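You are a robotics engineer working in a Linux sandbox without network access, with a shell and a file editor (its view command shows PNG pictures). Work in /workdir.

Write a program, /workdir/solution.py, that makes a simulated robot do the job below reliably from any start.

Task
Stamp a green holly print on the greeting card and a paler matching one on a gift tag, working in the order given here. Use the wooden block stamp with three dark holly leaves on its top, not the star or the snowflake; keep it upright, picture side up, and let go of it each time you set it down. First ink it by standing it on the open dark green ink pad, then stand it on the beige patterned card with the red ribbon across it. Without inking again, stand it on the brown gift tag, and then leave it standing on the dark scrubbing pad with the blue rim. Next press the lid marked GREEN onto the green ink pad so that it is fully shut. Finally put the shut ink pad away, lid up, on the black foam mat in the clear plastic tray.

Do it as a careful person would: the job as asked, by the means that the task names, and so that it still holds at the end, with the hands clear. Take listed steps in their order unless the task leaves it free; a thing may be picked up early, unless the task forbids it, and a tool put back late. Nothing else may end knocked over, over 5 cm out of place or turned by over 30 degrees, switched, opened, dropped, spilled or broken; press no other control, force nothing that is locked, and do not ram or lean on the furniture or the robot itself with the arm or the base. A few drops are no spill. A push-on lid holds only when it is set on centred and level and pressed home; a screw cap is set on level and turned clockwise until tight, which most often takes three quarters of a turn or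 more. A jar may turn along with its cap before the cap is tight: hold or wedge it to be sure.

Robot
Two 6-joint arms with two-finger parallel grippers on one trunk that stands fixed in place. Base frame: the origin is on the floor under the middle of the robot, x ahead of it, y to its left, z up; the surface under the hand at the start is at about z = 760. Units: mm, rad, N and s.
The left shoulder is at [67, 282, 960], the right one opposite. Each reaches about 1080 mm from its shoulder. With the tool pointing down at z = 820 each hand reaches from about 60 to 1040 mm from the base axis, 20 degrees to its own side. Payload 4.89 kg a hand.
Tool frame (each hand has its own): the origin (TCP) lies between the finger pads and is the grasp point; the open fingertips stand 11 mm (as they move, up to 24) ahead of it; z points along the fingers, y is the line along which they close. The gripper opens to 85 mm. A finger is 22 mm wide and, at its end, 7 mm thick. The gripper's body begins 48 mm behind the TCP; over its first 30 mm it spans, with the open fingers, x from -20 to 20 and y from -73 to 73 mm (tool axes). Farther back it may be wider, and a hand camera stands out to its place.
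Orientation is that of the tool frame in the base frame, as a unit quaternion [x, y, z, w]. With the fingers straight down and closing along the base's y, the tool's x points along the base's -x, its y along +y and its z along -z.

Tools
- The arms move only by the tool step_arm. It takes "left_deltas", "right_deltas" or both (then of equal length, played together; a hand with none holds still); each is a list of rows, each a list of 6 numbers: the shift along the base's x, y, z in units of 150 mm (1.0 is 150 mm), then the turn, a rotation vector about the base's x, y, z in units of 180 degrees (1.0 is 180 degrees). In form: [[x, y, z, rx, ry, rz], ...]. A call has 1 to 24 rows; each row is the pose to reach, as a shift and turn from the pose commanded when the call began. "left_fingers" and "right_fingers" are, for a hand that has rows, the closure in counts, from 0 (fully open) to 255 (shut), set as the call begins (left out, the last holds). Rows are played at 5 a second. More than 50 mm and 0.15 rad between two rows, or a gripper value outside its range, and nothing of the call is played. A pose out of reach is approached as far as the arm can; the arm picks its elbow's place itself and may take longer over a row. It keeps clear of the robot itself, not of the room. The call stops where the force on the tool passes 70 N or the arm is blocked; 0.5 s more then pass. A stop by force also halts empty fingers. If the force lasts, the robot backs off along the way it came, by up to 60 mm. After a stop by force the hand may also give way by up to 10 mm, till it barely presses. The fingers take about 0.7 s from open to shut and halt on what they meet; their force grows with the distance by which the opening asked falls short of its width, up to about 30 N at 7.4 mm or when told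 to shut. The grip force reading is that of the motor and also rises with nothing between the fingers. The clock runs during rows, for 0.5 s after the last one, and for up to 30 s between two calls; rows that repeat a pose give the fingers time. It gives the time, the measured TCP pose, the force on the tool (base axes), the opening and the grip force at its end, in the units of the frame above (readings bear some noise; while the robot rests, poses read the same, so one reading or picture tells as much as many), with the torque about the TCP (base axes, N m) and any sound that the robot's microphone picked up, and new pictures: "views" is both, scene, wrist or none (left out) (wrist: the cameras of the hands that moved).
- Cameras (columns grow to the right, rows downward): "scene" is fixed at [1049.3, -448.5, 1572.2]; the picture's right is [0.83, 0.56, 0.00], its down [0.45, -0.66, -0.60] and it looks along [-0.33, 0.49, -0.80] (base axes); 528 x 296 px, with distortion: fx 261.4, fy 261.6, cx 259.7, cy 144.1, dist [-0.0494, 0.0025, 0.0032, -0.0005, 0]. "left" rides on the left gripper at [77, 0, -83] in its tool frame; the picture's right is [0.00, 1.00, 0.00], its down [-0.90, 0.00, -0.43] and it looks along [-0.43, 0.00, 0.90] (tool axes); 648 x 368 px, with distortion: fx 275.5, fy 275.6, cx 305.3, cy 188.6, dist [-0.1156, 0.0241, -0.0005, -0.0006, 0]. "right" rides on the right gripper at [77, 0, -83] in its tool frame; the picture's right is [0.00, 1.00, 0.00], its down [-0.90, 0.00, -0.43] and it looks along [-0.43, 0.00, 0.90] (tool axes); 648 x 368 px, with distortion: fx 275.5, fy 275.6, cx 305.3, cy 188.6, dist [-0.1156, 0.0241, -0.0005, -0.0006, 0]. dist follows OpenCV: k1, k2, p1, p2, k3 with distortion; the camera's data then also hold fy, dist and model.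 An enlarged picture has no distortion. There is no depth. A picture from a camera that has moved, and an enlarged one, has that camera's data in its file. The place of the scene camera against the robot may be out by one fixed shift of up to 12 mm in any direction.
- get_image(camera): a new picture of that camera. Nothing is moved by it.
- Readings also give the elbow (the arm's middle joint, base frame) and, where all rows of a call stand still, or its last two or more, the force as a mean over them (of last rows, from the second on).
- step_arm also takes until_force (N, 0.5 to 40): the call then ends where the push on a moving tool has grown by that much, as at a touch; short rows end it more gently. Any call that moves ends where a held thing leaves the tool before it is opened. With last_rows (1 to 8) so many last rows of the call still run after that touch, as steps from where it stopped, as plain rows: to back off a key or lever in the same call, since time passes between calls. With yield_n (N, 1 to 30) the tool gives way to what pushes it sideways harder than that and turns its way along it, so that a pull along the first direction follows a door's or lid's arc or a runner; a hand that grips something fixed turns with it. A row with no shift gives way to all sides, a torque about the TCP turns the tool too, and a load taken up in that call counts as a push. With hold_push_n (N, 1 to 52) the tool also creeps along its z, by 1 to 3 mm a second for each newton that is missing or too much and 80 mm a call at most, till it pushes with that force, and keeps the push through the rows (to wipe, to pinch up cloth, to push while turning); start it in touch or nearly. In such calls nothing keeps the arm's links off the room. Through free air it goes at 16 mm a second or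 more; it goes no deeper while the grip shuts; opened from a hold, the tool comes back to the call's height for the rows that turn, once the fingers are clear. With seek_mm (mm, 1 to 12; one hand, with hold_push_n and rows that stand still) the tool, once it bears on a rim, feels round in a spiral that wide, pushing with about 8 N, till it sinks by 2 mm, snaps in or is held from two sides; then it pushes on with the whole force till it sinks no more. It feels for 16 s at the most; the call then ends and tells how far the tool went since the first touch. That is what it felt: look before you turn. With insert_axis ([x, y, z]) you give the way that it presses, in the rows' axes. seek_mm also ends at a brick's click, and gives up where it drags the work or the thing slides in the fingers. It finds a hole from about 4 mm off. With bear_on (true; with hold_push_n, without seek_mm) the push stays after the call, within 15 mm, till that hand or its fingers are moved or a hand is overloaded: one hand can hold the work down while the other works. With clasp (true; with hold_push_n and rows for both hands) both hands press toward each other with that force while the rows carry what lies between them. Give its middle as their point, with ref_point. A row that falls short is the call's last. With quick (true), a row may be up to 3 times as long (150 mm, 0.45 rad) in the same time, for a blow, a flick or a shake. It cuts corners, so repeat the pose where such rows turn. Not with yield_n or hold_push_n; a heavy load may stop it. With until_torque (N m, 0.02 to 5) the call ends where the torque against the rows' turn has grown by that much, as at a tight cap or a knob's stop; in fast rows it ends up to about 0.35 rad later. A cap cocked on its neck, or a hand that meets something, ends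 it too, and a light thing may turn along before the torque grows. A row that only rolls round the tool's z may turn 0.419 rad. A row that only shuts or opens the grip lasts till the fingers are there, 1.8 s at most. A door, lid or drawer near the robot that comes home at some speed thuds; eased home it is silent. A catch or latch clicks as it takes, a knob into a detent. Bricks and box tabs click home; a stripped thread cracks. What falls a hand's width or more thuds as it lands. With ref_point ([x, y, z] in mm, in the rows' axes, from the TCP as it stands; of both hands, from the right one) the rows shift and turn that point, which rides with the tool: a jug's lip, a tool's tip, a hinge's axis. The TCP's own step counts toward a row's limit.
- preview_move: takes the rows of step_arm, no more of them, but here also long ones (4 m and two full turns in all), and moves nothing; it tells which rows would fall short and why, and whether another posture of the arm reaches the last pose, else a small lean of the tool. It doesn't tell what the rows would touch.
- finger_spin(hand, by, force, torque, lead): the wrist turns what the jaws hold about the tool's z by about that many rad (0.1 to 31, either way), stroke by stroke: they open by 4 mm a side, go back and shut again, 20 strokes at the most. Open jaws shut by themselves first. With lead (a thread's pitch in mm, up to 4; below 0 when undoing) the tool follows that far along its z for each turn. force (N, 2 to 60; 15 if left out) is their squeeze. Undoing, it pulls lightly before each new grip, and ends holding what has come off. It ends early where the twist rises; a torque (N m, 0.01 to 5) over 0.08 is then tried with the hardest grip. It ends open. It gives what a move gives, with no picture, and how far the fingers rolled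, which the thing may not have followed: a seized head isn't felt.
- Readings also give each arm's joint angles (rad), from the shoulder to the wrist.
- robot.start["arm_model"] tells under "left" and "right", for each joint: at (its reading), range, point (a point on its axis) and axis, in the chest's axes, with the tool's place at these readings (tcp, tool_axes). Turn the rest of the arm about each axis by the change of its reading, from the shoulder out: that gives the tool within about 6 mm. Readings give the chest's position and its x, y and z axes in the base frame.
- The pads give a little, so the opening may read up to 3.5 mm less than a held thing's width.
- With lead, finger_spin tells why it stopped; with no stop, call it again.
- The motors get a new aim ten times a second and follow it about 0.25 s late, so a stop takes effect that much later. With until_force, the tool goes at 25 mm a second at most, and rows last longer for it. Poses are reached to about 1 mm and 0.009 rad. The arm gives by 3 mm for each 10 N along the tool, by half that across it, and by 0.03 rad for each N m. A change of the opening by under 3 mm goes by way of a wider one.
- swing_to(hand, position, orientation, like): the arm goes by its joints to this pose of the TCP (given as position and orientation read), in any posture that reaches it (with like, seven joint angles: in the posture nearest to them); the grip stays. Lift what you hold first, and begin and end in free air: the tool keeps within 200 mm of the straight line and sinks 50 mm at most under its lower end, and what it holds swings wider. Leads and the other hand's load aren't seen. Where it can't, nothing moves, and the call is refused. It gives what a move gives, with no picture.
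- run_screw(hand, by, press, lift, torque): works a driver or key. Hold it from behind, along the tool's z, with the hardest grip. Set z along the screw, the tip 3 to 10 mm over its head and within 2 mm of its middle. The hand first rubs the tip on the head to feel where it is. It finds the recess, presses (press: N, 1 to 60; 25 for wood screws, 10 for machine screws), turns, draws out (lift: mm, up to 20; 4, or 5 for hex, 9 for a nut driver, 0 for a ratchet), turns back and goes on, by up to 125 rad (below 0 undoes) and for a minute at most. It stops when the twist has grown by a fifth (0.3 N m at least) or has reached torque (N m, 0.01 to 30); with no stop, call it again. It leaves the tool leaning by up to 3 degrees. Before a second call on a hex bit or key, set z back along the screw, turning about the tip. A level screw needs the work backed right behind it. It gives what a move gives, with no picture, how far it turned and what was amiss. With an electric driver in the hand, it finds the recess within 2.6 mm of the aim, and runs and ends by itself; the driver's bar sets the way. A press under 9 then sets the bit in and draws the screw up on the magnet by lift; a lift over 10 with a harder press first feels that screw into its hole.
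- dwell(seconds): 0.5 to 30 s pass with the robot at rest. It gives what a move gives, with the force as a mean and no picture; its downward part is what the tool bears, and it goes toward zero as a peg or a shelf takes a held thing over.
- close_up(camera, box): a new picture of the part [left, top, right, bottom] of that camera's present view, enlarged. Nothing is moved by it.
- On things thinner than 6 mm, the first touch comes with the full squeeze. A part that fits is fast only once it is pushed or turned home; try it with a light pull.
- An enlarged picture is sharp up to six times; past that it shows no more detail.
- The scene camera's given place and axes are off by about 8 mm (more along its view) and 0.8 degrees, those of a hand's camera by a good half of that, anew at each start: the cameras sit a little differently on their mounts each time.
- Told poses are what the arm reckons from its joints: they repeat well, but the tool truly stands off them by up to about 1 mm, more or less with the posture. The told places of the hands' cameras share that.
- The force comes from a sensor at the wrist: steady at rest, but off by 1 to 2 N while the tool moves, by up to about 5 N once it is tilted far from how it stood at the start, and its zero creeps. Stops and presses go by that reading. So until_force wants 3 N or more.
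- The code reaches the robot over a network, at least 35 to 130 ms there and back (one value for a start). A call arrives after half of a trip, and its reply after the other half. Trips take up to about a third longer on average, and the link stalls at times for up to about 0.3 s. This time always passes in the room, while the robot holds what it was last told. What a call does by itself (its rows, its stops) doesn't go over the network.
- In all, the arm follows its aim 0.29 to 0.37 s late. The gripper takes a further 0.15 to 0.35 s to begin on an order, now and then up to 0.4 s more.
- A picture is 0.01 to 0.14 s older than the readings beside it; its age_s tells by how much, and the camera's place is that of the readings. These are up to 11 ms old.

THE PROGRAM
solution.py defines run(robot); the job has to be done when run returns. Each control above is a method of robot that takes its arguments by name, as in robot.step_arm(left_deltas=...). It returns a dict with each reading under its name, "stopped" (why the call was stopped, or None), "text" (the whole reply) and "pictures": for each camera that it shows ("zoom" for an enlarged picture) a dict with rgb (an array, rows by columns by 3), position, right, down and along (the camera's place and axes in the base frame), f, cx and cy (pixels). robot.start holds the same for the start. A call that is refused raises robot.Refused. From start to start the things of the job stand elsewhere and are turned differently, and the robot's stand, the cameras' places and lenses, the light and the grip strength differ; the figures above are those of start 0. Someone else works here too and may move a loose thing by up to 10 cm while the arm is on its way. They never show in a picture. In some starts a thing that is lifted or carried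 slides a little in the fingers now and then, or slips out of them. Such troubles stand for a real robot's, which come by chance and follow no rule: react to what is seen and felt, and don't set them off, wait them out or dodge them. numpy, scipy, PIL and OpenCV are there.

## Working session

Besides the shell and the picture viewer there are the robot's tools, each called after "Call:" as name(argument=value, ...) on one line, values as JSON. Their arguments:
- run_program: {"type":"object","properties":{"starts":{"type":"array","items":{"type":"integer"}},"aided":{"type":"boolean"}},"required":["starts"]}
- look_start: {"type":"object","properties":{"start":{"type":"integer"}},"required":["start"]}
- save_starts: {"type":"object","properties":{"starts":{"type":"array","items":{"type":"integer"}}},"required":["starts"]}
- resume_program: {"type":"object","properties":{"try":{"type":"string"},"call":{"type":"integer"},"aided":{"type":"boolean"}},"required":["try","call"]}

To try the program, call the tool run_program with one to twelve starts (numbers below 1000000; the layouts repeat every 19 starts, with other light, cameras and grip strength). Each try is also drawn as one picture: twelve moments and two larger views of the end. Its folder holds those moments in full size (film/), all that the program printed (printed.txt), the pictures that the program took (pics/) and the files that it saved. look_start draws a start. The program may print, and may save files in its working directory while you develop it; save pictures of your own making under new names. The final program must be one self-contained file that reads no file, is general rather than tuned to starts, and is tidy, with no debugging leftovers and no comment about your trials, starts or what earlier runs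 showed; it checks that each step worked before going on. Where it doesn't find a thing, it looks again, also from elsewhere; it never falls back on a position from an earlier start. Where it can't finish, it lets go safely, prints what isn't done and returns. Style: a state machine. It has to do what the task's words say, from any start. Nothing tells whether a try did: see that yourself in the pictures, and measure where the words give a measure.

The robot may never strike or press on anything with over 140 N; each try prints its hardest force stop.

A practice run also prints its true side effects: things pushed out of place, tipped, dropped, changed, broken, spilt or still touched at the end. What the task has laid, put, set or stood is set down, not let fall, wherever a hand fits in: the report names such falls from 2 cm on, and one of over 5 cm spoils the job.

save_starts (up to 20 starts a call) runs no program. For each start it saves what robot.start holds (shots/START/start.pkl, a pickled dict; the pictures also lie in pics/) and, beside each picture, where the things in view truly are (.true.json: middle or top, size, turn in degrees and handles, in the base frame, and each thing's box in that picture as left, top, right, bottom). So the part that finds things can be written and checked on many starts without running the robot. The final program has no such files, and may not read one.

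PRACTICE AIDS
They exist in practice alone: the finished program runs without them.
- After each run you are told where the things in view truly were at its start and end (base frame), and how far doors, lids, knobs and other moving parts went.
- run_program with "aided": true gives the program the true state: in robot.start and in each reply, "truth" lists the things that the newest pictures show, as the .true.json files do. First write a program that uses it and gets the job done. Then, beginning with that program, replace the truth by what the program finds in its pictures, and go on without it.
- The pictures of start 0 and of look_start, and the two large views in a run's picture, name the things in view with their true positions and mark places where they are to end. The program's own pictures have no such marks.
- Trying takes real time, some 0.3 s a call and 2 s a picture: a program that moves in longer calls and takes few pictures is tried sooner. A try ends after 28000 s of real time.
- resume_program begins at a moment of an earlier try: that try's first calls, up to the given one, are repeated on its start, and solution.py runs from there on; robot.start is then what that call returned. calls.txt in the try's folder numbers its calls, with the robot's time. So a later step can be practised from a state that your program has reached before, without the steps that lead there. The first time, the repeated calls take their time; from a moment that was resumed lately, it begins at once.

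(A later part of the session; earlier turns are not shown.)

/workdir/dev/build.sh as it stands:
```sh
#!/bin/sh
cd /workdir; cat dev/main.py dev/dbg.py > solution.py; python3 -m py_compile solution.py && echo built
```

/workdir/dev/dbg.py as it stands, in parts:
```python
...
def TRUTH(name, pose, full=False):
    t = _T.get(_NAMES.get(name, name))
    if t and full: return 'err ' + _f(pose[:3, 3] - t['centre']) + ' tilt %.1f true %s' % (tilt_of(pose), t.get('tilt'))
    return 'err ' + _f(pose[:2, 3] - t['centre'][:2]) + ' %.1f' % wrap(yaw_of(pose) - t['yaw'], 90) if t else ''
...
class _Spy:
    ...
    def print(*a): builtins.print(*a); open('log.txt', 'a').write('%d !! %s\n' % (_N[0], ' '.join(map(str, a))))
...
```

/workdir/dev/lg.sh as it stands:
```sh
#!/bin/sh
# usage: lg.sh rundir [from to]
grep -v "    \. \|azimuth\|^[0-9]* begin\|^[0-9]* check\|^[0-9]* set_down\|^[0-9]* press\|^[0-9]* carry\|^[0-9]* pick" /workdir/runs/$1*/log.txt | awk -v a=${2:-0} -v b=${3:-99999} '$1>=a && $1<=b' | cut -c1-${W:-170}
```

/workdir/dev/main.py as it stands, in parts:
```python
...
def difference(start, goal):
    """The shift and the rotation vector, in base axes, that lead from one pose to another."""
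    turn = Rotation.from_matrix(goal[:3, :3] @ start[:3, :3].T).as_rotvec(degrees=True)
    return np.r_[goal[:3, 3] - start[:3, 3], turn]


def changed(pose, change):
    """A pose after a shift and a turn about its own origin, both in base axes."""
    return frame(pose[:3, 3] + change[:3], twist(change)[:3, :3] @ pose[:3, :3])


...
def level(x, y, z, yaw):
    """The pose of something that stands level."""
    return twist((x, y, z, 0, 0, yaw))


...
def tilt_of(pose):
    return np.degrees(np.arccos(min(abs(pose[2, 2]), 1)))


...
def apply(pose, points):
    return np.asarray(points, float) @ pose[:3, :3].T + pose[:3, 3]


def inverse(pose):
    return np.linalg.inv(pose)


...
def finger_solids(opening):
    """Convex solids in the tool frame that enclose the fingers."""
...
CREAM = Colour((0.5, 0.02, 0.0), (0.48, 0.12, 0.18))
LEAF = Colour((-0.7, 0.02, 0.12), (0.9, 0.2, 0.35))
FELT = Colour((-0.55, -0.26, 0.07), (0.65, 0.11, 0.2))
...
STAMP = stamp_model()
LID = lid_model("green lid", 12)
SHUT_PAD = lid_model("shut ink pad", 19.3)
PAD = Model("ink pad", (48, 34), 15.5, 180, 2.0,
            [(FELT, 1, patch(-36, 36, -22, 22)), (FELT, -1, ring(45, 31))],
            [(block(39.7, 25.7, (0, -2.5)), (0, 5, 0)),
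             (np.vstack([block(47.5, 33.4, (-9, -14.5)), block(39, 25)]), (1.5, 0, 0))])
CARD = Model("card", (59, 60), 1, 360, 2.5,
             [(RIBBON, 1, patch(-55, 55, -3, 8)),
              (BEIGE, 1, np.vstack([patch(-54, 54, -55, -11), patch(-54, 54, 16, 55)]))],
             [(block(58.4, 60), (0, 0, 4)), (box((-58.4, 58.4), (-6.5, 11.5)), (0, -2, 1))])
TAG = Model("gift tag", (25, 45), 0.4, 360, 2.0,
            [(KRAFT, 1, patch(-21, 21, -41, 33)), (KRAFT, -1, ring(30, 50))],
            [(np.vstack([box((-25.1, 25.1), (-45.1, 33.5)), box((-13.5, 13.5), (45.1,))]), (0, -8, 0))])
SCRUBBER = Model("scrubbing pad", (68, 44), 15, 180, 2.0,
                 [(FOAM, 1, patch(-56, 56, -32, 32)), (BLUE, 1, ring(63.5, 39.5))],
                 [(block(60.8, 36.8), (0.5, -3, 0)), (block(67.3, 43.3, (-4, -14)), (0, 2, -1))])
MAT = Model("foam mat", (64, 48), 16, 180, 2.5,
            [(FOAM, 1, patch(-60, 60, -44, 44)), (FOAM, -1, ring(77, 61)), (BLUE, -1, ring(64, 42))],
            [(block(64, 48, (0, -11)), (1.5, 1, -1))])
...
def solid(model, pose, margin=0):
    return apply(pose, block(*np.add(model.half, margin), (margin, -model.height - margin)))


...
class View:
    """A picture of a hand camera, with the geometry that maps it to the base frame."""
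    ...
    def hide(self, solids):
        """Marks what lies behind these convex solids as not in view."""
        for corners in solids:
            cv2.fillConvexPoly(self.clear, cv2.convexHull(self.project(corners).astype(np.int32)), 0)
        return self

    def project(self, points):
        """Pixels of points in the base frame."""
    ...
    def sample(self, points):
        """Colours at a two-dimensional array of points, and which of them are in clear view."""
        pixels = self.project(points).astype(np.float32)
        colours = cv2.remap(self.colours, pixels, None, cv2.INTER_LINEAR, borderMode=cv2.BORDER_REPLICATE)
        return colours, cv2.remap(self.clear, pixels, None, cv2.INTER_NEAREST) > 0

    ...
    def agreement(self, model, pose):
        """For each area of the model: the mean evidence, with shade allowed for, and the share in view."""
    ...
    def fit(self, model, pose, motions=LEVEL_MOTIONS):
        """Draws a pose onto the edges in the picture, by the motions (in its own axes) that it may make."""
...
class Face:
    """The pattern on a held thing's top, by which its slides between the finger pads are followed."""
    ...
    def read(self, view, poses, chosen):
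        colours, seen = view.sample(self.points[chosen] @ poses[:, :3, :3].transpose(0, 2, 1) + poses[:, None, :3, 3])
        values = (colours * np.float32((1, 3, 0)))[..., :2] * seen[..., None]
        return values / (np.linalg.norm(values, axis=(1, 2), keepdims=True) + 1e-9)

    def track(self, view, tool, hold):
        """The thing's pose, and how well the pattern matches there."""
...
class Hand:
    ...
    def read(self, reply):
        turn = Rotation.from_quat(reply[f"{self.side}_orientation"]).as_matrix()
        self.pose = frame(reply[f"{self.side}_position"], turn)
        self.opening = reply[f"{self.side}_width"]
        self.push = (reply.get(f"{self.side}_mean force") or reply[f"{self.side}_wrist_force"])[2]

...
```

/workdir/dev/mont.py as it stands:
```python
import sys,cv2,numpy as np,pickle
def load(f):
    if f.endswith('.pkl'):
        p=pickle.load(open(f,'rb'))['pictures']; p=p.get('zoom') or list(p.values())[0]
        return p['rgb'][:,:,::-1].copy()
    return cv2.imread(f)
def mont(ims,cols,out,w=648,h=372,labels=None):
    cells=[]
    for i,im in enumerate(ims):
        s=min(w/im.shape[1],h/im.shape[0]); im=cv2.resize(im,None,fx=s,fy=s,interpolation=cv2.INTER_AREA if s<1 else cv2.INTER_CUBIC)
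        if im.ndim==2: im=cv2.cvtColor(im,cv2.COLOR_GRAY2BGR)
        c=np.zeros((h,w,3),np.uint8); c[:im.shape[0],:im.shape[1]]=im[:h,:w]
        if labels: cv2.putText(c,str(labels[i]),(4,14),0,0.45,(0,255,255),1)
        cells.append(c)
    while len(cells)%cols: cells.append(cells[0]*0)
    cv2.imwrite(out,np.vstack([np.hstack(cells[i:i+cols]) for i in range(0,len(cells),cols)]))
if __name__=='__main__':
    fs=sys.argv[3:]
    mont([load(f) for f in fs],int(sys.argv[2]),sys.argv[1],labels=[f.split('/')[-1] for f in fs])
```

Call:
run_program(starts=[2], aided=true)

```text
start 2: the program ran to its end; ended at 189 s after 197 calls; force stops 0; side effects: none; picture: runs/013_start2/film.png
truly, at the start (base frame, mm): holly stamp middle [742.0, 306.0, 772.0], turned 120.0 degrees; green ink pad middle [897.0, 201.0, 768.0], turned 89.0 degrees; acetate card front middle [845.0, -32.0, 761.0], turned -137.0 degrees; kraft gift tag middle [516.0, 201.0, 760.0], turned -82.0 degrees; stamp scrubbing pad middle [594.0, 92.0, 767.0], turned 8.0 degrees; black foam stamping mat middle [805.0, -235.0, 770.0], turned -103.0 degrees; felt ink blender middle [532.0, 400.0, 793.0], turned -90.0 degrees; snowflake stamp middle [400.0, 400.0, 772.0], turned -90.0 degrees; star stamp middle [400.0, 300.0, 772.0], turned -90.0 degrees; eraser middle [530.0, 490.0, 766.0], turned -70.0 degrees; cream gift tag middle [535.0, -90.0, 760.0], turned 7.0 degrees; stamping platform lid middle [680.0, 440.0, 780.0], turned to -0.2 degrees (shut 0.0, open 115.0); greeting cling stamp middle [675.0, 440.0, 775.0], turned -90.0 degrees; pearl sticker sheet middle [699.0, -108.0, 760.0], turned -100.0 degrees; square stamp block middle [640.0, 215.0, 766.0], turned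 -99.0 degrees; stamping platform middle [680.0, 440.0, 772.0], turned -90.0 degrees
truly, at the end (base frame, mm): holly stamp middle [897.0, 201.0, 788.0], turned 166.0 degrees; green ink pad middle [897.0, 201.0, 768.0], turned 89.0 degrees; acetate card front middle [845.0, -32.0, 761.0], turned -137.0 degrees; kraft gift tag middle [516.0, 201.0, 760.0], turned -82.0 degrees; stamp scrubbing pad middle [594.0, 92.0, 767.0], turned 8.0 degrees; black foam stamping mat middle [805.0, -235.0, 770.0], turned -103.0 degrees; green ink pad lid middle [750.0, 210.0, 766.0], turned -90.0 degrees; gold ink pad lid middle [910.0, 365.0, 773.0], turned -93.0 degrees; gold ink pad middle [910.0, 365.0, 768.0], turned -93.0 degrees; scrap card sheet middle [846.0, 4.0, 760.0], turned -92.0 degrees; stamp cleaner pump middle [660.0, -575.0, 897.0], slid to -0.0 (shut 0.0, open 6.0); white card blank middle [553.0, -335.0, 760.0], turned 1.0 degrees; square stamp block middle [640.0, 215.0, 766.0], turned -99.0 degrees; red ink pad lid middle [915.0, 470.0, 773.0], turned -88.0 degrees; white foam tape roll middle [350.0, -500.0, 766.0], turned -90.0 degrees; heat tool switch middle [535.0, -619.0, 811.0], slid to 0.0 (shut 0.0, open 8.0)
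truly, parts that move: stamping platform lid turns from 0 (shut) to 115 (open) degrees: -0.2 at the start, -0.2 to -0.2 on the way, -0.2 at the end; stamp cleaner pump slides from 0 (shut) to 6 (open) mm: -0 at the start, -0 to -0 on the way, -0 at the end; heat tool switch slides from 0 (shut) to 8 (open) mm: 0 at the start, 0 to 0 on the way, 0 at the end
Setback: the holly stamp is no longer where it was
Setback: the holly stamp is no longer where it was
Setback: the holly stamp is no longer where it was
Setback: the holly stamp is no longer where it was
Setback: the holly stamp is no longer where it was
Setback: the holly stamp is no longer where it was
Not done: stamp the card
Not done: stamp the gift tag
Not done: stand the stamp on the scrubbing pad
Not done: bring the ink pad within reach of both hands
Not done: press the lid onto the ink pad
Not done: put the ink pad on the foam mat
```

```bash
cd /workdir; dev/lg.sh 013 0 100
cat > dev/rp.py <<'E'
"""offline replay helpers"""
import pickle, glob, os, sys, numpy as np, cv2
src=open('/workdir/dev/main.py').read()
G={'DBG':lambda *a,**k:None,'TRUTH':lambda *a:'','DBG_LOOK':lambda *a:None,'__name__':'m'}
exec(compile(src,'main.py','exec'),G)
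globals().update({k:v for k,v in G.items() if not k.startswith('__')})
MODELS={m.name:m for m in (STAMP,LID,SHUT_PAD,PAD,CARD,TAG,SCRUBBER,MAT)}
def looks(run):
    d=glob.glob('/workdir/runs/%s*'%run)[0]
    out=[]
    with open(d+'/looks.pkl','rb') as f:
        while True:
            try: out.append(pickle.load(f))
            except EOFError: break
    files=sorted(glob.glob(d+'/pics/*.png'),key=lambda p:int(os.path.basename(p).split('_')[0]))
    files=files[len(files)-len(out):]
    for m,f in zip(out,files): m['file']=f
    return out
def view(m,hide=True):
    p=dict(m['picture']); p['rgb']=cv2.imread(m['file'])[...,::-1]
    v=View(p,m['mount'],m['table_colour'])
    if hide:
        v.hide(apply(m['pose'],part) for part in finger_solids(m['opening']))
        if m['load']: v.hide([solid(MODELS[m['load']],m['pose']@m['hold'],2)])
    return v
def at(L,call): return [m for m in L if m['call']==call][0]
def draw(m,items,v=None):
    v=v or view(m); im=cv2.imread(m['file'])
    im[v.clear==0]//=2
    for model,pose in items:
        for c,sg,pts in model.areas:
            for p in v.project(apply(pose,pts)): cv2.circle(im,(int(p[0]),int(p[1])),1,(0,255,0) if sg>0 else (0,0,255),-1)
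        for corners,_ in model.edges:
            cv2.polylines(im,[cv2.convexHull(v.project(apply(pose,corners)).astype(np.int32))],True,(255,255,0),1)
    return im
if __name__=='__main__':
    L=looks(sys.argv[1]); fs=[at(L,int(c))['file'] for c in sys.argv[3:]]
    os.system('python3 /workdir/dev/mont.py /workdir/view/a.png %s %s'%(sys.argv[2],' '.join(fs)))
E
python3 - <<'E'
import sys; sys.path.insert(0,'/workdir/dev')
from rp import *
L=looks('013'); print([(m['call'],os.path.basename(m['file'])) for m in L][20:50])
E
```

```text
1 survey ink the stamp
24 mount [1.06 -2.17 -5.18 -0.04 -0.35 0.34] [('holly', 4, 0.89, 'err [-0.14 0.06] 0.8'), ('ink p', 4, 0.89, 'err [-0.32 -0.42] -0.3'), ('green', 8, 0.91, 'err [-0.07 -0.
29   spot ink pad [896.6 200.9 775.5] 88.70 q 0.90 shown 1.00 dz 0.02 err [-0.35 -0.14] -0.3
33   spot holly stamp [742.0 305.9 784.0] 120.53 q 0.95 shown 1.00 dz -0.89 err [0.05 -0.10] 0.5
35 ink the stamp lean 0 yaws -59.47 -13.50
39   spot holly stamp [742.2 305.4 784.0] 120.42 q 0.95 shown 1.00 dz 0.14 err [0.16 -0.64] 0.4
47   hold holly stamp q 0.84 dz -0.11 vs centred [0.05 0.04 -0.00 -0.00 -0.00 -0.15] err [0.49 -0.39] 0.8
49   slide [1.06 -1.06 1.10] like 0.93 err [-0.37 0.82 1.06] tilt 1.1 true 0
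52   slide [-0.49 0.64 -1.84] like 0.93 err [-0.46 -0.58 0.91] tilt 1.8 true 1
54   spot ink pad [896.7 200.9 775.5] 88.71 q 0.85 shown 0.36 dz -0.35 err [-0.30 -0.06] -0.3
58   slide [0.58 -0.46 0.23] like 0.95 err [-0.62 0.46 0.30] tilt 0.2 true 1
60   touch True early 0.63 tilt 0.11 dip 0.00
61   press 6.58 803.40
62   press 8.81 803.30
63   press 10.14 803.20
64   press 9.93 803.20
65   press 11.43 803.20
69   not seen holly stamp
73   spot holly stamp [896.6 200.8 799.5] 166.65 q 0.96 shown 1.00 dz 0.26 err [-0.43 -0.18] 0.7
79   spot card [844.6 -31.6 761.0] -136.95 q 0.89 shown 1.00 dz 0.60 err [-0.35 0.44] 0.0
83   spot holly stamp [896.7 200.8 799.5] 166.65 q 0.97 shown 1.00 dz 0.19 err [-0.33 -0.17] 0.7
85 stamp the card lean 0 yaws -13.35 -28.69
88   not seen holly stamp
88 !! Setback: the holly stamp is no longer where it was
88 recover stamp the card
94   spot holly stamp [896.3 200.9 799.5] 166.67 q 0.97 shown 1.00 dz 0.11 err [-0.67 -0.14] 0.7
100   spot card [844.4 -31.8 761.0] -136.99 q 0.89 shown 1.00 dz 0.41 err [-0.56 0.19] 0.0
[(52, '062_left.png'), (53, '063_left.png'), (54, '064_zoom.png'), (58, '068_left.png'), (69, '082_left.png'), (72, '085_left.png'), (73, '086_zoom.png'), (78, '092_left.png'), (79, '093_zoom.png'), (82, '096_left.png'), (83, '097_zoom.png'), (88, '103_left.png'), (93, '109_left.png'), (94, '110_zoom.png'), (99, '115_left.png'), (100, '116_zoom.png'), (103, '120_left.png'), (104, '121_zoom.png'), (109, '126_left.png'), (114, '132_left.png'), (115, '133_zoom.png'), (120, '138_left.png'), (121, '139_zoom.png'), (124, '143_left.png'), (125, '144_zoom.png'), (130, '150_left.png'), (135, '155_left.png'), (136, '156_zoom.png'), (141, '162_left.png'), (142, '163_zoom.png')]
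```

```bash
cd /workdir; python3 - <<'E'
import sys; sys.path.insert(0,'/workdir/dev')
from rp import *
L=looks('013'); ims=[]
for c in (69,88):
    m=at(L,c); v=view(m)
    pose=level(896.7,200.8,799.5,166.65)
    s=v.fit(STAMP,pose); print(c,s.quality,s.shown,s.pose[:3,3],v.agreement(STAMP,s.pose))
    for col,sg,pts in STAMP.areas: print(np.percentile(v.sample(apply(s.pose,pts)[None])[0][0],[10,50,90],axis=0).round(2))
    ims.append(draw(m,[(STAMP,s.pose)]))
cv2.imwrite('view/a.png',np.hstack(ims))
E
```

```text
69 0.4251427954044048 1.0 [896.32311368 200.99804891 800.44750995] [[0.90408055 0.07553297]
 [1.         1.        ]]
[[-0.26  0.03 -0.04]
 [-0.01  0.04 -0.03]
 [ 0.12  0.05 -0.02]]
[[-1.71  0.13 -0.16]
 [-1.59  0.16 -0.05]
 [-1.44  0.18  0.01]]
88 0.47908928930140693 1.0 [896.30075834 201.07776157 800.53161126] [[0.92628509 0.18774168]
 [1.         1.        ]]
[[-0.1   0.03 -0.04]
 [ 0.12  0.04 -0.03]
 [ 0.24  0.05 -0.02]]
[[-1.53  0.12 -0.14]
 [-1.42  0.14 -0.06]
 [-1.35  0.17  0.  ]]
```

View /workdir/view/a.png

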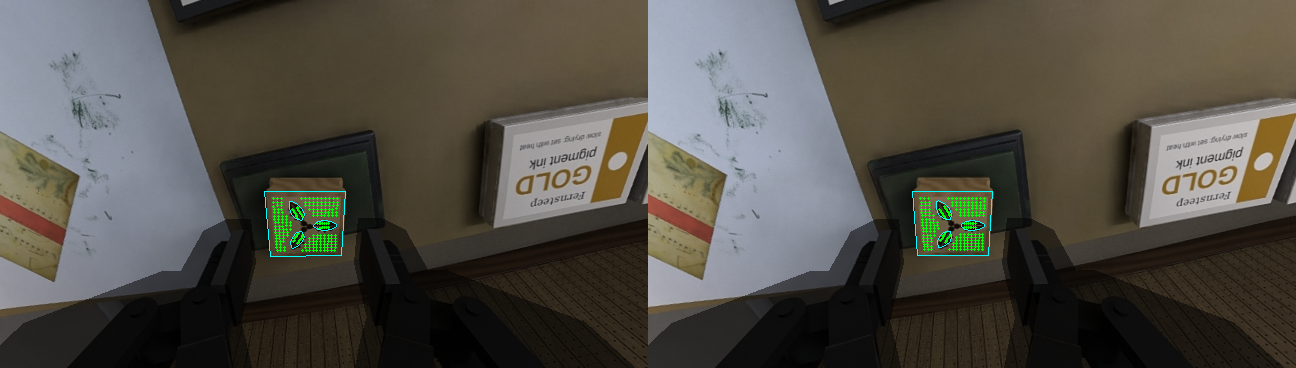

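```bash
cd /workdir; sed -i 's/LEAF = Colour((-0.7, 0.02, 0.12), (0.9, 0.2, 0.35))/LEAF = Colour((-0.8, 0.06, 0.05), (1.0, 0.3, 0.4))/' dev/main.py; python3 - <<'E'
import sys; sys.path.insert(0,'/workdir/dev')
from rp import *
import rp
L=looks('013')
m0=at(L,46); 
ms=[m for m in L if m['load']][:5]
hold=ms[0]['hold']
for s1,s2,mg in ((1.8,8,3),(1.2,4,3),(1.2,4,5),(0.8,2.5,5),(1.0,3,6),(1.5,3,5)):
    def detail(v):
        v.colours=cv2.GaussianBlur(v.colours,(0,0),s1)-cv2.GaussianBlur(v.colours,(0,0),s2); return v
    Face.detail=staticmethod(detail)
    f=Face(view(m0,False),STAMP._replace(half=(23-mg,24-mg)),m0['pose']@hold)
    out=[]
    for m in ms:
        if 'zoom' in m['file']: continue
        p,l=f.track(view(m,False),m['pose'],hold)
        out.append((difference(hold,inverse(m['pose'])@p)[[0,2,4]].round(2).tolist(),round(float(l),3)))
    print(s1,s2,mg,out)
E
dev/build.sh
```

```text
1.8 8 3 [([0.82, -0.78, 1.02], 0.926), ([0.08, 0.14, -1.11], 0.926), ([0.06, 0.14, -1.07], 0.929), ([0.43, -0.07, -1.03], 0.94)]
1.2 4 3 [([0.43, -0.33, 0.73], 0.976), ([-0.42, 0.76, -0.48], 0.956), ([-0.49, 0.83, -0.56], 0.958), ([0.25, 0.2, -0.09], 0.966)]
1.2 4 5 [([0.47, -0.39, 0.48], 0.991), ([-0.66, 1.02, -0.74], 0.966), ([-0.72, 1.08, -0.81], 0.968), ([0.1, 0.37, -0.14], 0.976)]
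0.8 2.5 5 [([0.32, -0.21, 0.37], 0.986), ([-0.73, 1.1, -0.7], 0.957), ([-0.81, 1.18, -0.74], 0.958), ([-0.04, 0.52, -0.2], 0.974)]
1.0 3 6 [([0.36, -0.26, 0.44], 0.99), ([-1.11, 1.53, -0.99], 0.964), ([-1.18, 1.6, -1.08], 0.966), ([-0.14, 0.64, -0.31], 0.977)]
1.5 3 5 [([0.45, -0.37, 0.5], 0.991), ([-0.63, 0.98, -0.68], 0.965), ([-0.63, 0.98, -0.74], 0.967), ([0.11, 0.35, -0.1], 0.976)]
built
```

Call:
run_program(starts=[2], aided=true)

```text
start 2: the program ran to its end; ended at 603 s after 588 calls; force stops 0; side effects: none; picture: runs/014_start2/film.png
truly, at the start (base frame, mm): holly stamp middle [742.0, 306.0, 772.0], turned 120.0 degrees; green ink pad middle [897.0, 201.0, 768.0], turned 89.0 degrees; acetate card front middle [845.0, -32.0, 761.0], turned -137.0 degrees; kraft gift tag middle [516.0, 201.0, 760.0], turned -82.0 degrees; stamp scrubbing pad middle [594.0, 92.0, 767.0], turned 8.0 degrees; black foam stamping mat middle [805.0, -235.0, 770.0], turned -103.0 degrees; felt ink blender middle [532.0, 400.0, 793.0], turned -90.0 degrees; snowflake stamp middle [400.0, 400.0, 772.0], turned -90.0 degrees; star stamp middle [400.0, 300.0, 772.0], turned -90.0 degrees; eraser middle [530.0, 490.0, 766.0], turned -70.0 degrees; cream gift tag middle [535.0, -90.0, 760.0], turned 7.0 degrees; stamping platform lid middle [680.0, 440.0, 780.0], turned to -0.2 degrees (shut 0.0, open 115.0); greeting cling stamp middle [675.0, 440.0, 775.0], turned -90.0 degrees; pearl sticker sheet middle [699.0, -108.0, 760.0], turned -100.0 degrees; square stamp block middle [640.0, 215.0, 766.0], turned -99.0 degrees; stamping platform middle [680.0, 440.0, 772.0], turned -90.0 degrees
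truly, at the end (base frame, mm): holly stamp middle [589.0, 92.0, 787.0], turned -173.0 degrees; green ink pad middle [447.0, 104.0, 768.0], turned 137.0 degrees; acetate card front middle [844.0, -33.0, 761.0], turned -137.0 degrees; kraft gift tag middle [515.0, 201.0, 760.0], turned -83.0 degrees; stamp scrubbing pad middle [594.0, 92.0, 767.0], turned 8.0 degrees; black foam stamping mat middle [807.0, -231.0, 770.0], turned -103.0 degrees; green ink pad lid middle [828.0, -230.0, 782.0], turned 166.0 degrees; clear plastic tray middle [822.0, -233.0, 775.0], turned -104.0 degrees; red pearl sticker middle [716.0, -133.0, 762.0], turned -90.0 degrees; red pearl sticker middle [718.0, -123.0, 762.0], turned -90.0 degrees; red pearl sticker middle [721.0, -112.0, 762.0], turned -90.0 degrees; red pearl sticker middle [722.0, -102.0, 762.0], turned -90.0 degrees; seal press lever middle [852.0, -455.0, 830.0], turned to 24.0 degrees (shut 24.0, open 0.0); red pearl sticker middle [724.0, -91.0, 762.0], turned -90.0 degrees; pearl sticker sheet middle [699.0, -108.0, 760.0], turned -100.0 degrees; red pearl sticker middle [726.0, -80.0, 762.0], turned -90.0 degrees
truly, parts that move: stamping platform lid turns from 0 (shut) to 115 (open) degrees: -0.2 at the start, -0.2 to -0.2 on the way, -0.2 at the end; stamp cleaner pump slides from 0 (shut) to 6 (open) mm: -0 at the start, -0 to -0 on the way, -0 at the end; heat tool switch slides from 0 (shut) to 8 (open) mm: 0 at the start, 0 to 0 on the way, 0 at the end; seal press lever turns from 24 (shut) to 0 (open) degrees: 24 at the start, 24 to 24 on the way, 24 at the end
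Setback: the shut ink pad did not come down on its place
Setback: the shut ink pad did not come down on its place
Setback: the shut ink pad did not come down on its place
Setback: the shut ink pad did not come down on its place
Setback: the shut ink pad did not come down on its place
Setback: the foam mat does not stay in its place
Not done: put the ink pad on the foam mat
```

```bash
cd /workdir; dev/lg.sh 014 85 480 | grep -v "  press " | cut -c1-150
```

```text
85   spot card [844.4 -31.9 761.0] -136.97 q 0.89 shown 1.00 dz 0.45 err [-0.56 0.14] 0.0
89   spot holly stamp [894.8 201.4 799.5] 166.31 q 0.96 shown 1.00 dz 0.23 err [-0.19 0.37] 0.3
91 stamp the card lean 0 yaws -13.69 -28.71
95   spot holly stamp [895.2 201.5 799.5] 166.35 q 0.84 shown 1.00 dz 0.64 err [0.17 0.46] 0.4
100   hold holly stamp q 0.64 dz -0.28 vs centred [-0.22 0.20 -0.00 -0.00 -0.00 -0.75] err [0.47 -0.23] 1.3
102   slide [-1.03 1.27 -0.93] like 0.99 err [1.52 -0.72 -1.68] tilt 0.8 true 0
105   slide [1.76 -2.11 1.39] like 0.96 err [-0.07 -0.15 -0.25] tilt 1.5 true 1
106   not seen card
111   spot card [844.5 -31.7 761.0] -136.99 q 0.89 shown 0.69 dz 0.39 err [-0.51 0.28] 0.0
115   slide [1.60 -1.77 2.15] like 0.96 err [-2.29 1.06 2.59] tilt 2.1 true 1
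119   slide [-1.38 1.61 -1.89] like 0.97 err [-0.57 0.41 1.07] tilt 1.6 true 2
123   slide [1.06 -1.13 1.48] like 0.97 err [-1.04 1.32 2.20] tilt 1.4 true 1
127   touch True early 1.09 tilt 1.65 dip 0.00
137   spot holly stamp [824.8 -15.01 785.0] 151.05 q 0.81 shown 1.00 dz -0.23 err [-0.20 -0.01] 1.0
143   spot gift tag [515.8 200.6 760.4] -82.31 q 0.92 shown 1.00 dz 0.56 err [-0.16 -0.36] -0.3
147   spot holly stamp [824.6 -15.06 785.0] 150.43 q 0.92 shown 1.00 dz -0.91 err [-0.41 -0.06] 0.4
149 stamp the gift tag lean 0 yaws -29.57 -82.31
153   spot holly stamp [824.9 -15.25 785.0] 151.35 q 0.82 shown 1.00 dz -0.87 err [-0.07 -0.25] 1.3
161   hold holly stamp q 0.77 dz 0.27 vs centred [0.58 0.26 0.00 0.00 -0.00 -1.61] err [0.35 -0.10] 0.8
163   slide [2.54 -2.47 2.82] like 0.98 err [-2.39 1.71 2.29] tilt 2.8 true 0
165   print stamp the card -0.12 [-0.20 -0.02 -0.04]
168   slide [-2.32 1.92 -0.08] like 0.93 err [0.58 -0.03 -0.10] tilt 0.2 true 3
170   spot gift tag [515.9 200.6 760.4] -82.33 q 0.90 shown 0.57 dz 0.41 err [-0.10 -0.45] -0.3
174   slide [0.29 -0.16 0.10] like 0.94 err [0.64 0.58 0.65] tilt 0.2 true 3
178   touch True early 1.50 tilt 0.17 dip 0.00
187   spot holly stamp [515.4 199.0 784.4] 96.54 q 0.95 shown 1.00 dz 0.01 err [-0.59 -1.05] 0.5
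193   spot scrubbing pad [593.5 92.1 775.0] 7.68 q 0.97 shown 1.00 dz -0.02 err [-0.51 0.08] -0.3
197   spot holly stamp [515.6 199.6 784.4] 96.75 q 0.90 shown 1.00 dz -1.07 err [-0.35 -0.41] 0.8
199 stand the stamp on the scrubbing pad lean 0 yaws -83.25 7.68
203   spot holly stamp [515.3 198.9 784.4] 96.55 q 0.95 shown 1.00 dz -0.19 err [-0.70 -1.14] 0.5
210   hold holly stamp q 0.88 dz -0.66 vs centred [-0.16 -0.19 0.00 0.00 0.00 -0.33] err [0.02 -1.33] 0.7
212   slide [-0.48 1.02 0.03] like 0.98 err [-0.43 -1.70 -0.62] tilt 0.0 true 0
214   print stamp the gift tag -0.01 [-0.02 -0.00 0.00]
217   slide [-0.70 0.90 -2.50] like 0.90 err [2.59 0.60 -2.41] tilt 2.7 true 0
219   spot scrubbing pad [593.4 91.9 775.0] 7.51 q 0.93 shown 0.42 dz -0.13 err [-0.58 -0.11] -0.5
223   slide [-2.82 3.00 -1.85] like 0.92 err [5.51 0.13 -5.08] tilt 1.9 true 2
227   slide [1.19 -1.26 1.15] like 0.94 err [4.22 0.51 -4.65] tilt 1.1 true 4
231   slide [0.77 -0.77 0.87] like 0.94 err [3.41 0.16 -2.79] tilt 0.8 true 3
235   touch True early -2.81 tilt 0.71 dip 0.00
239   spot holly stamp [588.9 92.7 799.0] -172.47 q 0.54 shown 1.00 dz 0.25 err [-0.07 0.68] 0.5
245   free [444.0 99.0 760.0] 81.00
250   spot ink pad [896.4 201.4 775.5] 88.78 q 0.90 shown 1.00 dz 0.21 err [-0.63 0.43] -0.2
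252 bring the ink pad within reach of both hands lean 0 yaws -91.22 -38.60
256   spot ink pad [896.7 201.1 775.5] 88.79 q 0.53 shown 1.00 dz -0.04 err [-0.32 0.14] -0.2
264   hold ink pad q 0.35 dz -0.26 vs centred [-0.21 -0.18 -0.00 -0.00 0.00 0.07] err [-0.30 -0.08] -0.2
266   slide [0.06 0.74 0.53] like 0.92 err [-0.01 0.16 -0.59] tilt 0.5 true 0
270   slide [-0.43 0.81 -0.46] like 0.76 err [-0.16 -0.43 -1.49] tilt 0.6 true 1
274   slide [0.38 0.11 -0.02] like 0.71 err [0.20 0.21 -1.21] tilt 0.2 true 0
278   touch True early -1.35 tilt 0.08 dip 0.00
282   spot ink pad [442.8 99.2 775.5] 141.24 q 0.80 shown 1.00 dz -0.02 err [-0.23 0.19] 0.2
287   spot ink pad [442.7 99.4 775.5] 141.26 q 0.91 shown 1.00 dz 0.56 err [-0.25 0.42] 0.3
291   spot green lid [749.9 209.7 772.0] -89.99 q 0.92 shown 1.00 dz 0.18 err [-0.11 -0.30] 0.0
297   spot green lid [749.8 209.2 772.0] -90.04 q 0.61 shown 1.00 dz 0.32 err [-0.19 -0.77] -0.0
305   hold green lid q 0.62 dz 0.22 vs centred [-0.23 0.31 0.00 0.00 0.00 0.07] err [-0.09 -1.00] 0.1
307   slide [-0.00 -0.19 0.28] like 0.98 err [-0.19 -0.87 0.09] tilt 0.3 true 0
310   slide [0.30 0.36 -0.23] like 0.96 err [0.02 0.13 -0.46] tilt 0.1 true 0
313   spot ink pad [442.8 99.4 775.5] 141.32 q 0.90 shown 0.45 dz 0.48 err [-0.20 0.36] 0.3
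317   slide [0.35 0.13 -0.10] like 0.94 err [0.12 -0.39 0.17] tilt 0.2 true 0
321   touch True early 1.50 tilt 0.41 dip 0.00
325   snap True -0.10
329   spot shut ink pad [443.0 99.7 779.3] -38.79 q 0.53 shown 1.00 dz -0.11 err [-0.05 -0.29] 0.2
331 survey put the ink pad on the foam mat
352 mount [5.98 -1.02 5.45 0.48 -0.32 0.10] [('shut ', 4, 0.89, 'err [0.11 -0.06] 0.1'), ('card', 3, 0.9, 'err [0.98 0.38] 0.2'), ('gift ', 1, 0.93, '
357   spot foam mat [804.6 -234.9 776.0] 166.74 q 0.92 shown 1.00 dz -1.07 err [-0.42 0.06] -0.3
361   spot shut ink pad [443.0 99.8 779.3] -38.85 q 0.87 shown 1.00 dz 0.04 err [0.02 -0.18] 0.2
363 put the ink pad on the foam mat lean 0 yaws 141.15 -13.26
367   spot shut ink pad [443.1 99.7 779.3] -38.78 q 0.88 shown 1.00 dz 0.35 err [0.15 -0.27] 0.2
375   hold shut ink pad q 0.87 dz 0.12 vs centred [0.06 -0.16 -0.00 -0.00 0.00 -0.05] err [0.26 -0.22] 0.3
377   slide [0.32 -0.17 0.42] like 0.98 err [-3.74 -4.76 40.2] tilt 0.4 true 0
381   slide [-0.59 0.20 0.13] like 0.94 err [357.4 -339.2 39.5] tilt 0.3 true 0
383   spot foam mat [787.5 -230.4 764.4] 76.08 q 0.77 shown 0.24 dz 0.00 err [-17.52 4.56] -0.9
386   slide [-0.20 0.45 0.39] like 0.92 err [340.1 -333.8 38.9] tilt 0.3 true 0
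387   not seen foam mat
390   not seen foam mat
393   not seen foam mat
396   not seen foam mat
399   spot foam mat [799.4 -234.3 776.0] 166.40 q 0.73 shown 0.81 dz -6.37 err [-5.57 0.70] -0.6
402   not seen foam mat
405   slide [-0.02 -0.10 0.59] like 0.91 err [351.8 -337.8 40.0] tilt 0.5 true 0
406   not seen foam mat
409   not seen foam mat
412   not seen foam mat
415   not seen foam mat
418   spot foam mat [807.2 -236.2 776.0] 166.62 q 0.59 shown 0.77 dz -4.93 err [2.19 -1.17] -0.4
421   not seen foam mat
425   slide [-0.16 0.43 0.16] like 0.95 err [359.9 -339.7 21.5] tilt 0.3 true 0
429   touch False early -4.80 tilt 0.29 dip 0.00
429 !! Setback: the shut ink pad did not come down on its place
429 recover put the ink pad on the foam mat
431   slide [0.03 -0.46 0.53] like 0.89 err [360.3 -340.3 39.7] tilt 0.7 true 0
434   slide [-0.06 -0.41 0.55] like 0.89 err [359.8 -339.6 39.7] tilt 0.8 true 0
436   spot foam mat [786.4 -230.2 764.5] 76.10 q 0.78 shown 0.29 dz 0.00 err [-18.63 4.75] -0.9
439   slide [-0.22 -0.06 0.40] like 0.91 err [338.7 -333.5 39.3] tilt 0.2 true 0
440   not seen foam mat
443   not seen foam mat
446   not seen foam mat
449   not seen foam mat
452   spot foam mat [799.6 -234.2 776.0] 166.49 q 0.71 shown 0.76 dz -6.00 err [-5.41 0.81] -0.5
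455   not seen foam mat
458   slide [-0.25 0.30 0.17] like 0.94 err [352.1 -337.9 39.6] tilt 0.3 true 0
459   not seen foam mat
462   not seen foam mat
465   not seen foam mat
468   not seen foam mat
471   spot foam mat [799.3 -234.7 776.0] 166.39 q 0.72 shown 0.81 dz -6.36 err [-5.75 0.35] -0.6
474   not seen foam mat
478   slide [-0.44 -0.01 0.10] like 0.94 err [352.6 -338.2 22.1] tilt 0.2 true 0
```

```bash
cd /workdir; python3 dev/rp.py 014 2 106 165 214 239 256 329 382 264
```

```text
(no output)
```

View /workdir/view/a.png

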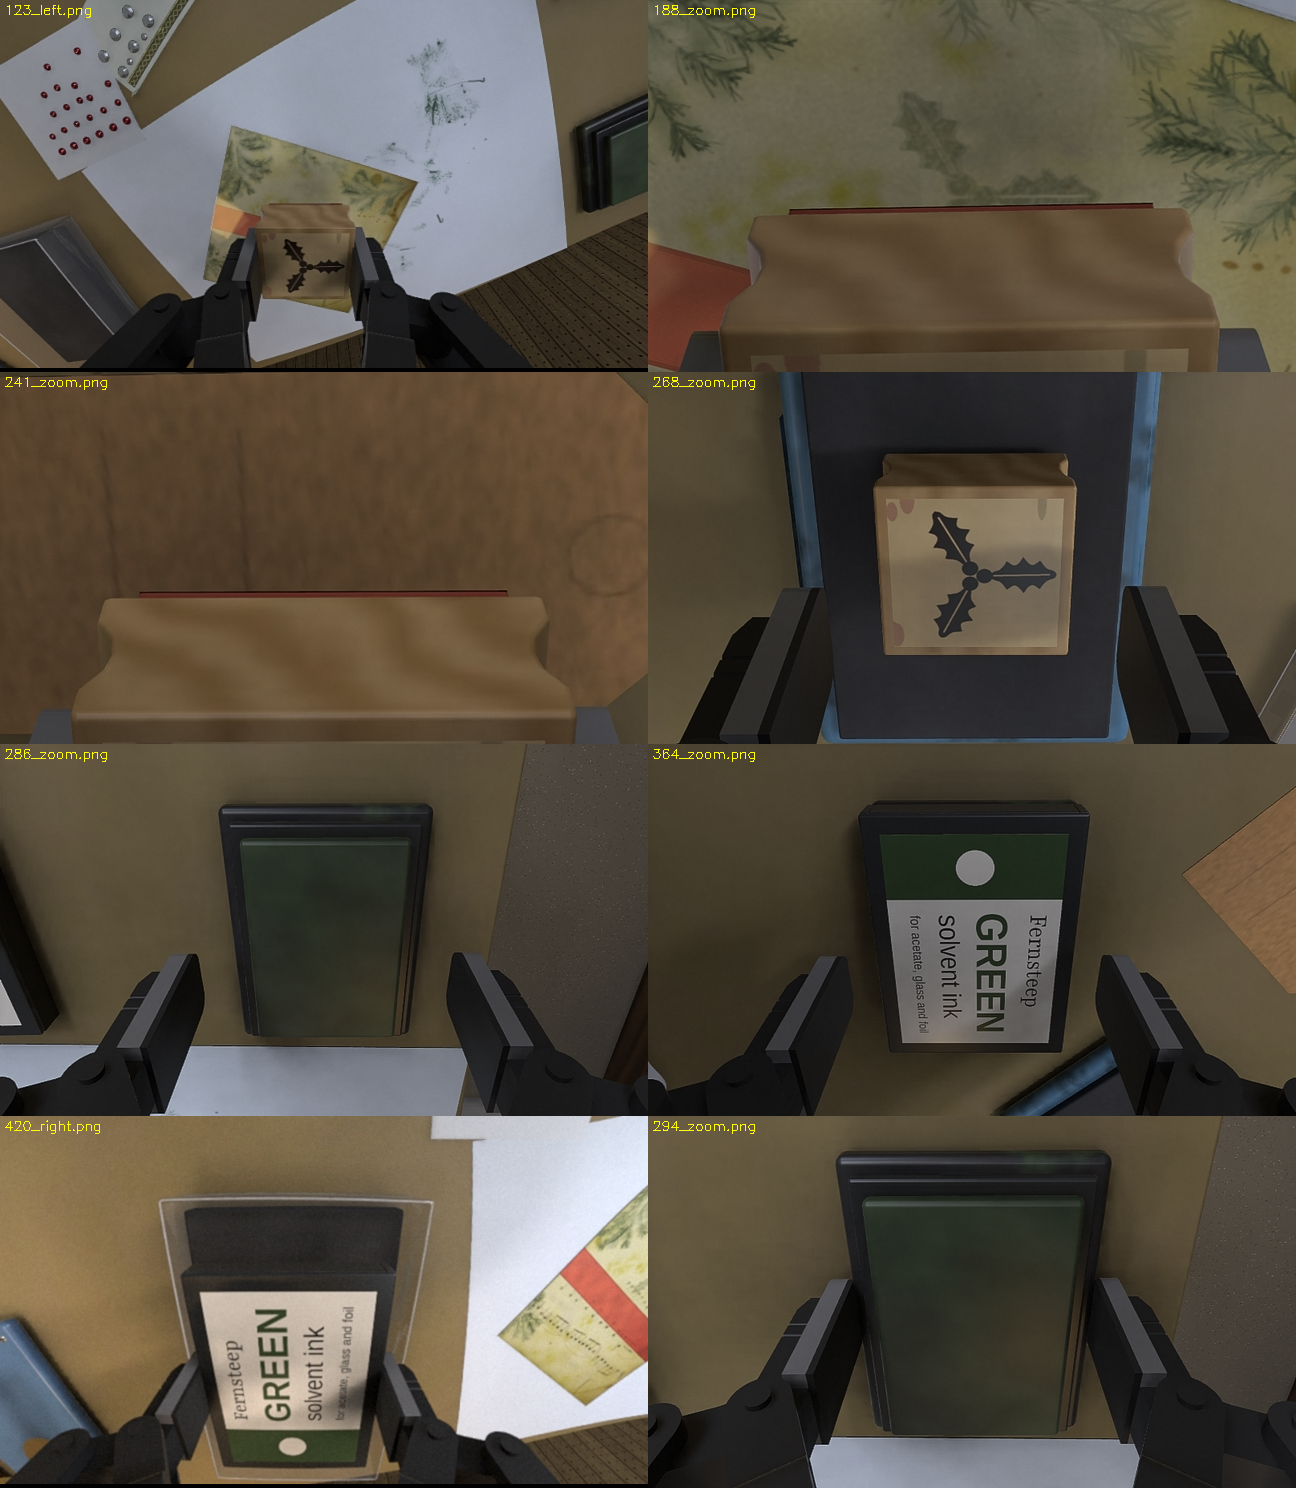

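```bash
cd /workdir; cat > dev/t_track.py <<'E'
import sys; sys.path.insert(0,'/workdir/dev')
from rp import *
CT=None
def tool_of(m):
    v=view(m,False)
    return v.told@inverse(CT[m['side']])
def episodes(L):
    out=[]
    for i,m in enumerate(L):
        if m['load'] and not L[i-1]['load']: out.append([L[i-2],[]])
        if m['load'] and 'zoom' not in m['file'] and np.allclose(0,0): out[-1][1].append(m)
    return out
if __name__=='__main__':
  for run in sys.argv[1:]:
    L=looks(run)
    CT={}
    for sd in ('left','right'):
        A=[inverse(m['pose'])@view(m,False).told for m in L if m['side']==sd and 'zoom' not in m['file']][:60]
        if A:
            d=np.array([difference(A[0],a) for a in A]); CT[sd]=changed(A[0],np.median(d,axis=0)); print(sd,CT[sd][:3,3].round(2),'sd',d.std(axis=0).round(2),'max',abs(d).max(axis=0).round(2))
    for m0,ms in episodes(L):
        model=MODELS[ms[0]['load']]; hold=ms[0]['hold']
        if model is not STAMP: continue
        print(model.name)
        for m in ms[:6]:
            row=[]
            for s1,s2,mg in ((1.8,8,3),(1.2,4,5),(0.8,2.5,4)):
                def detail(v):
                    v.colours=cv2.GaussianBlur(v.colours,(0,0),s1)-cv2.GaussianBlur(v.colours,(0,0),s2); return v
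                Face.detail=staticmethod(detail)
                f=Face(view(m0,False),model._replace(half=(model.half[0]+3-mg,model.half[1]+4-mg)),tool_of(m0)@hold)
                t=tool_of(m)
                p,l=f.track(view(m,False),t,hold)
                row.append('%s %.2f'%(difference(hold,inverse(t)@p)[[0,2,4]].round(1),l))
            print(' ',m['call'],*row,'tilt %.1f'%tilt_of(p),'true',m['truth']['holly stamp']['tilt'],(apply(p,(0,0,-12))-m['truth']['holly stamp']['centre']).round(1))
E
python3 dev/t_track.py 014
```

```text
left [ 77.14  -0.27 -83.28] sd [0.23 0.21 0.15 0.05 0.04 0.04] max [0.58 0.7  0.33 0.12 0.16 0.17]
right [ 76.65   0.11 -83.76] sd [0.17 0.24 0.16 0.05 0.05 0.05] max [0.59 0.72 0.49 0.11 0.09 0.13]
holly stamp
  49 [ 0.3 -0.3  0.1] 0.94 [ 0. -0. -0.] 1.00 [ 0.  -0.   0.1] 1.00 tilt 0.1 true 0 [-0.4 -1.1 -0.2]
  52 [ 0.5 -0.7 -0.6] 0.93 [-0.   0.1  0. ] 0.98 [ 0.  -0.   0.2] 0.98 tilt 1.6 true 2 [-0.1 -0.2 -0.5]
  53 [ 0.5 -0.6 -0.6] 0.93 [-0.  0. -0.] 0.98 [ 0.  -0.   0.1] 0.98 tilt 1.6 true 2 [-0.1 -0.2 -0.4]
  58 [ 0.2 -0.3 -0.9] 0.93 [-0.   0.1 -0. ] 0.98 [-0.   0.1  0.1] 0.98 tilt 1.8 true 2 [-0.  -0.2 -0. ]
  62 [ 0.2 -0.3 -1. ] 0.94 [ 0. -0. -0.] 0.98 [-0.   0.   0.1] 0.98 tilt 0.7 true 1 [-0.1  0.4 -0.2]
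  66 [ 0.3 -0.4 -0.6] 0.92 [0. 0. 0.] 0.98 [-0.   0.   0.1] 0.97 tilt 2.3 true 2 [ 0.1 -0.5 -0.6]
holly stamp
  102 [-0.3  0.3  0.3] 0.99 [ 0.  -0.   0.1] 0.99 [-0.  0.  0.] 0.99 tilt 0.1 true 0 [ 0.3 -0.2 -0.4]
  105 [ 0.2 -0.2  0.5] 0.96 [ 0.3 -0.4  0.3] 0.98 [ 0.2 -0.2  0.2] 0.98 tilt 1.2 true 1 [ 0.2 -0.2 -0.5]
  106 [ 0.2 -0.2  0.6] 0.96 [ 0.3 -0.3  0.2] 0.98 [ 0.2 -0.3  0.2] 0.98 tilt 1.2 true 1 [ 0.2 -0.2 -0.5]
  110 [-0.1  0.2  2.5] 0.95 [ 0.4 -0.4  0.4] 0.98 [ 0.3 -0.4  0.2] 0.98 tilt 0.7 true 1 [ 0.7 -0.2  0.1]
  115 [ 0.5 -0.5  0.7] 0.97 [ 0.3 -0.4  0.3] 0.98 [ 0.2 -0.3  0.2] 0.98 tilt 0.4 true 1 [-0.1 -0.5  0.2]
  119 [ 0.7 -0.7  0.8] 0.97 [ 0.4 -0.4  0.3] 0.98 [ 0.2 -0.3  0.2] 0.98 tilt 2.1 true 2 [-0.   0.1  0.6]
holly stamp
  163 [-0.2  0.2  0.1] 0.99 [0.  0.  0.1] 1.00 [ 0. -0.  0.] 1.00 tilt 0.1 true 0 [-0.   0.2 -0.3]
  164 [-0.2  0.3  0. ] 0.99 [ 0.  -0.   0.1] 1.00 [ 0.1 -0.1  0.1] 1.00 tilt 0.1 true 0 [ 0.   0.2 -0.3]
  168 [-1.   1.3  1.1] 0.93 [-0.1  0.2 -0. ] 0.98 [-0.1  0.2 -0.2] 0.98 tilt 2.9 true 3 [ 0.6 -1.2 -0.7]
  169 [-1.   1.3  1.1] 0.93 [-0.2  0.2 -0.1] 0.98 [-0.2  0.2 -0.2] 0.98 tilt 2.9 true 3 [ 0.6 -1.3 -0.7]
  174 [-1.   1.2  0.8] 0.94 [-0.2  0.2 -0.1] 0.98 [-0.2  0.2 -0.2] 0.98 tilt 2.9 true 3 [ 0.7 -1.  -0.3]
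holly stamp
  212 [-0.3  0.4  0.6] 0.98 [ 0.1 -0.1  0.1] 1.00 [ 0.1 -0.1  0.1] 1.00 tilt 0.2 true 0 [-0.6 -1.3  0.2]
  213 [-0.4  0.5  0.6] 0.98 [-0.   0.   0.1] 1.00 [ 0.  -0.   0.1] 0.99 tilt 0.2 true 0 [-0.5 -1.3  0.2]
  217 [ 0.  0. -0.] 0.90 [ 0.5 -0.6  0.3] 0.94 [ 0.5 -0.6  0.4] 0.94 tilt 0.2 true 0 [0.1 0.4 0.2]
  218 [0. 0. 0.] 0.90 [ 0.6 -0.7  0.4] 0.94 [ 0.5 -0.6  0.4] 0.94 tilt 0.3 true 0 [0.1 0.4 0.1]
  223 [-0.9  1.1  0.1] 0.93 [ 0.6 -0.6  0.6] 0.95 [ 0.5 -0.6  0.5] 0.95 tilt 2.9 true 2 [ 0.2 -0.3  0.8]
  227 [-1.   1.3 -0.2] 0.94 [ 0.4 -0.4  0.5] 0.97 [ 0.5 -0.6  0.6] 0.97 tilt 4.8 true 4 [ 0.4  0.2 -0.1]
```

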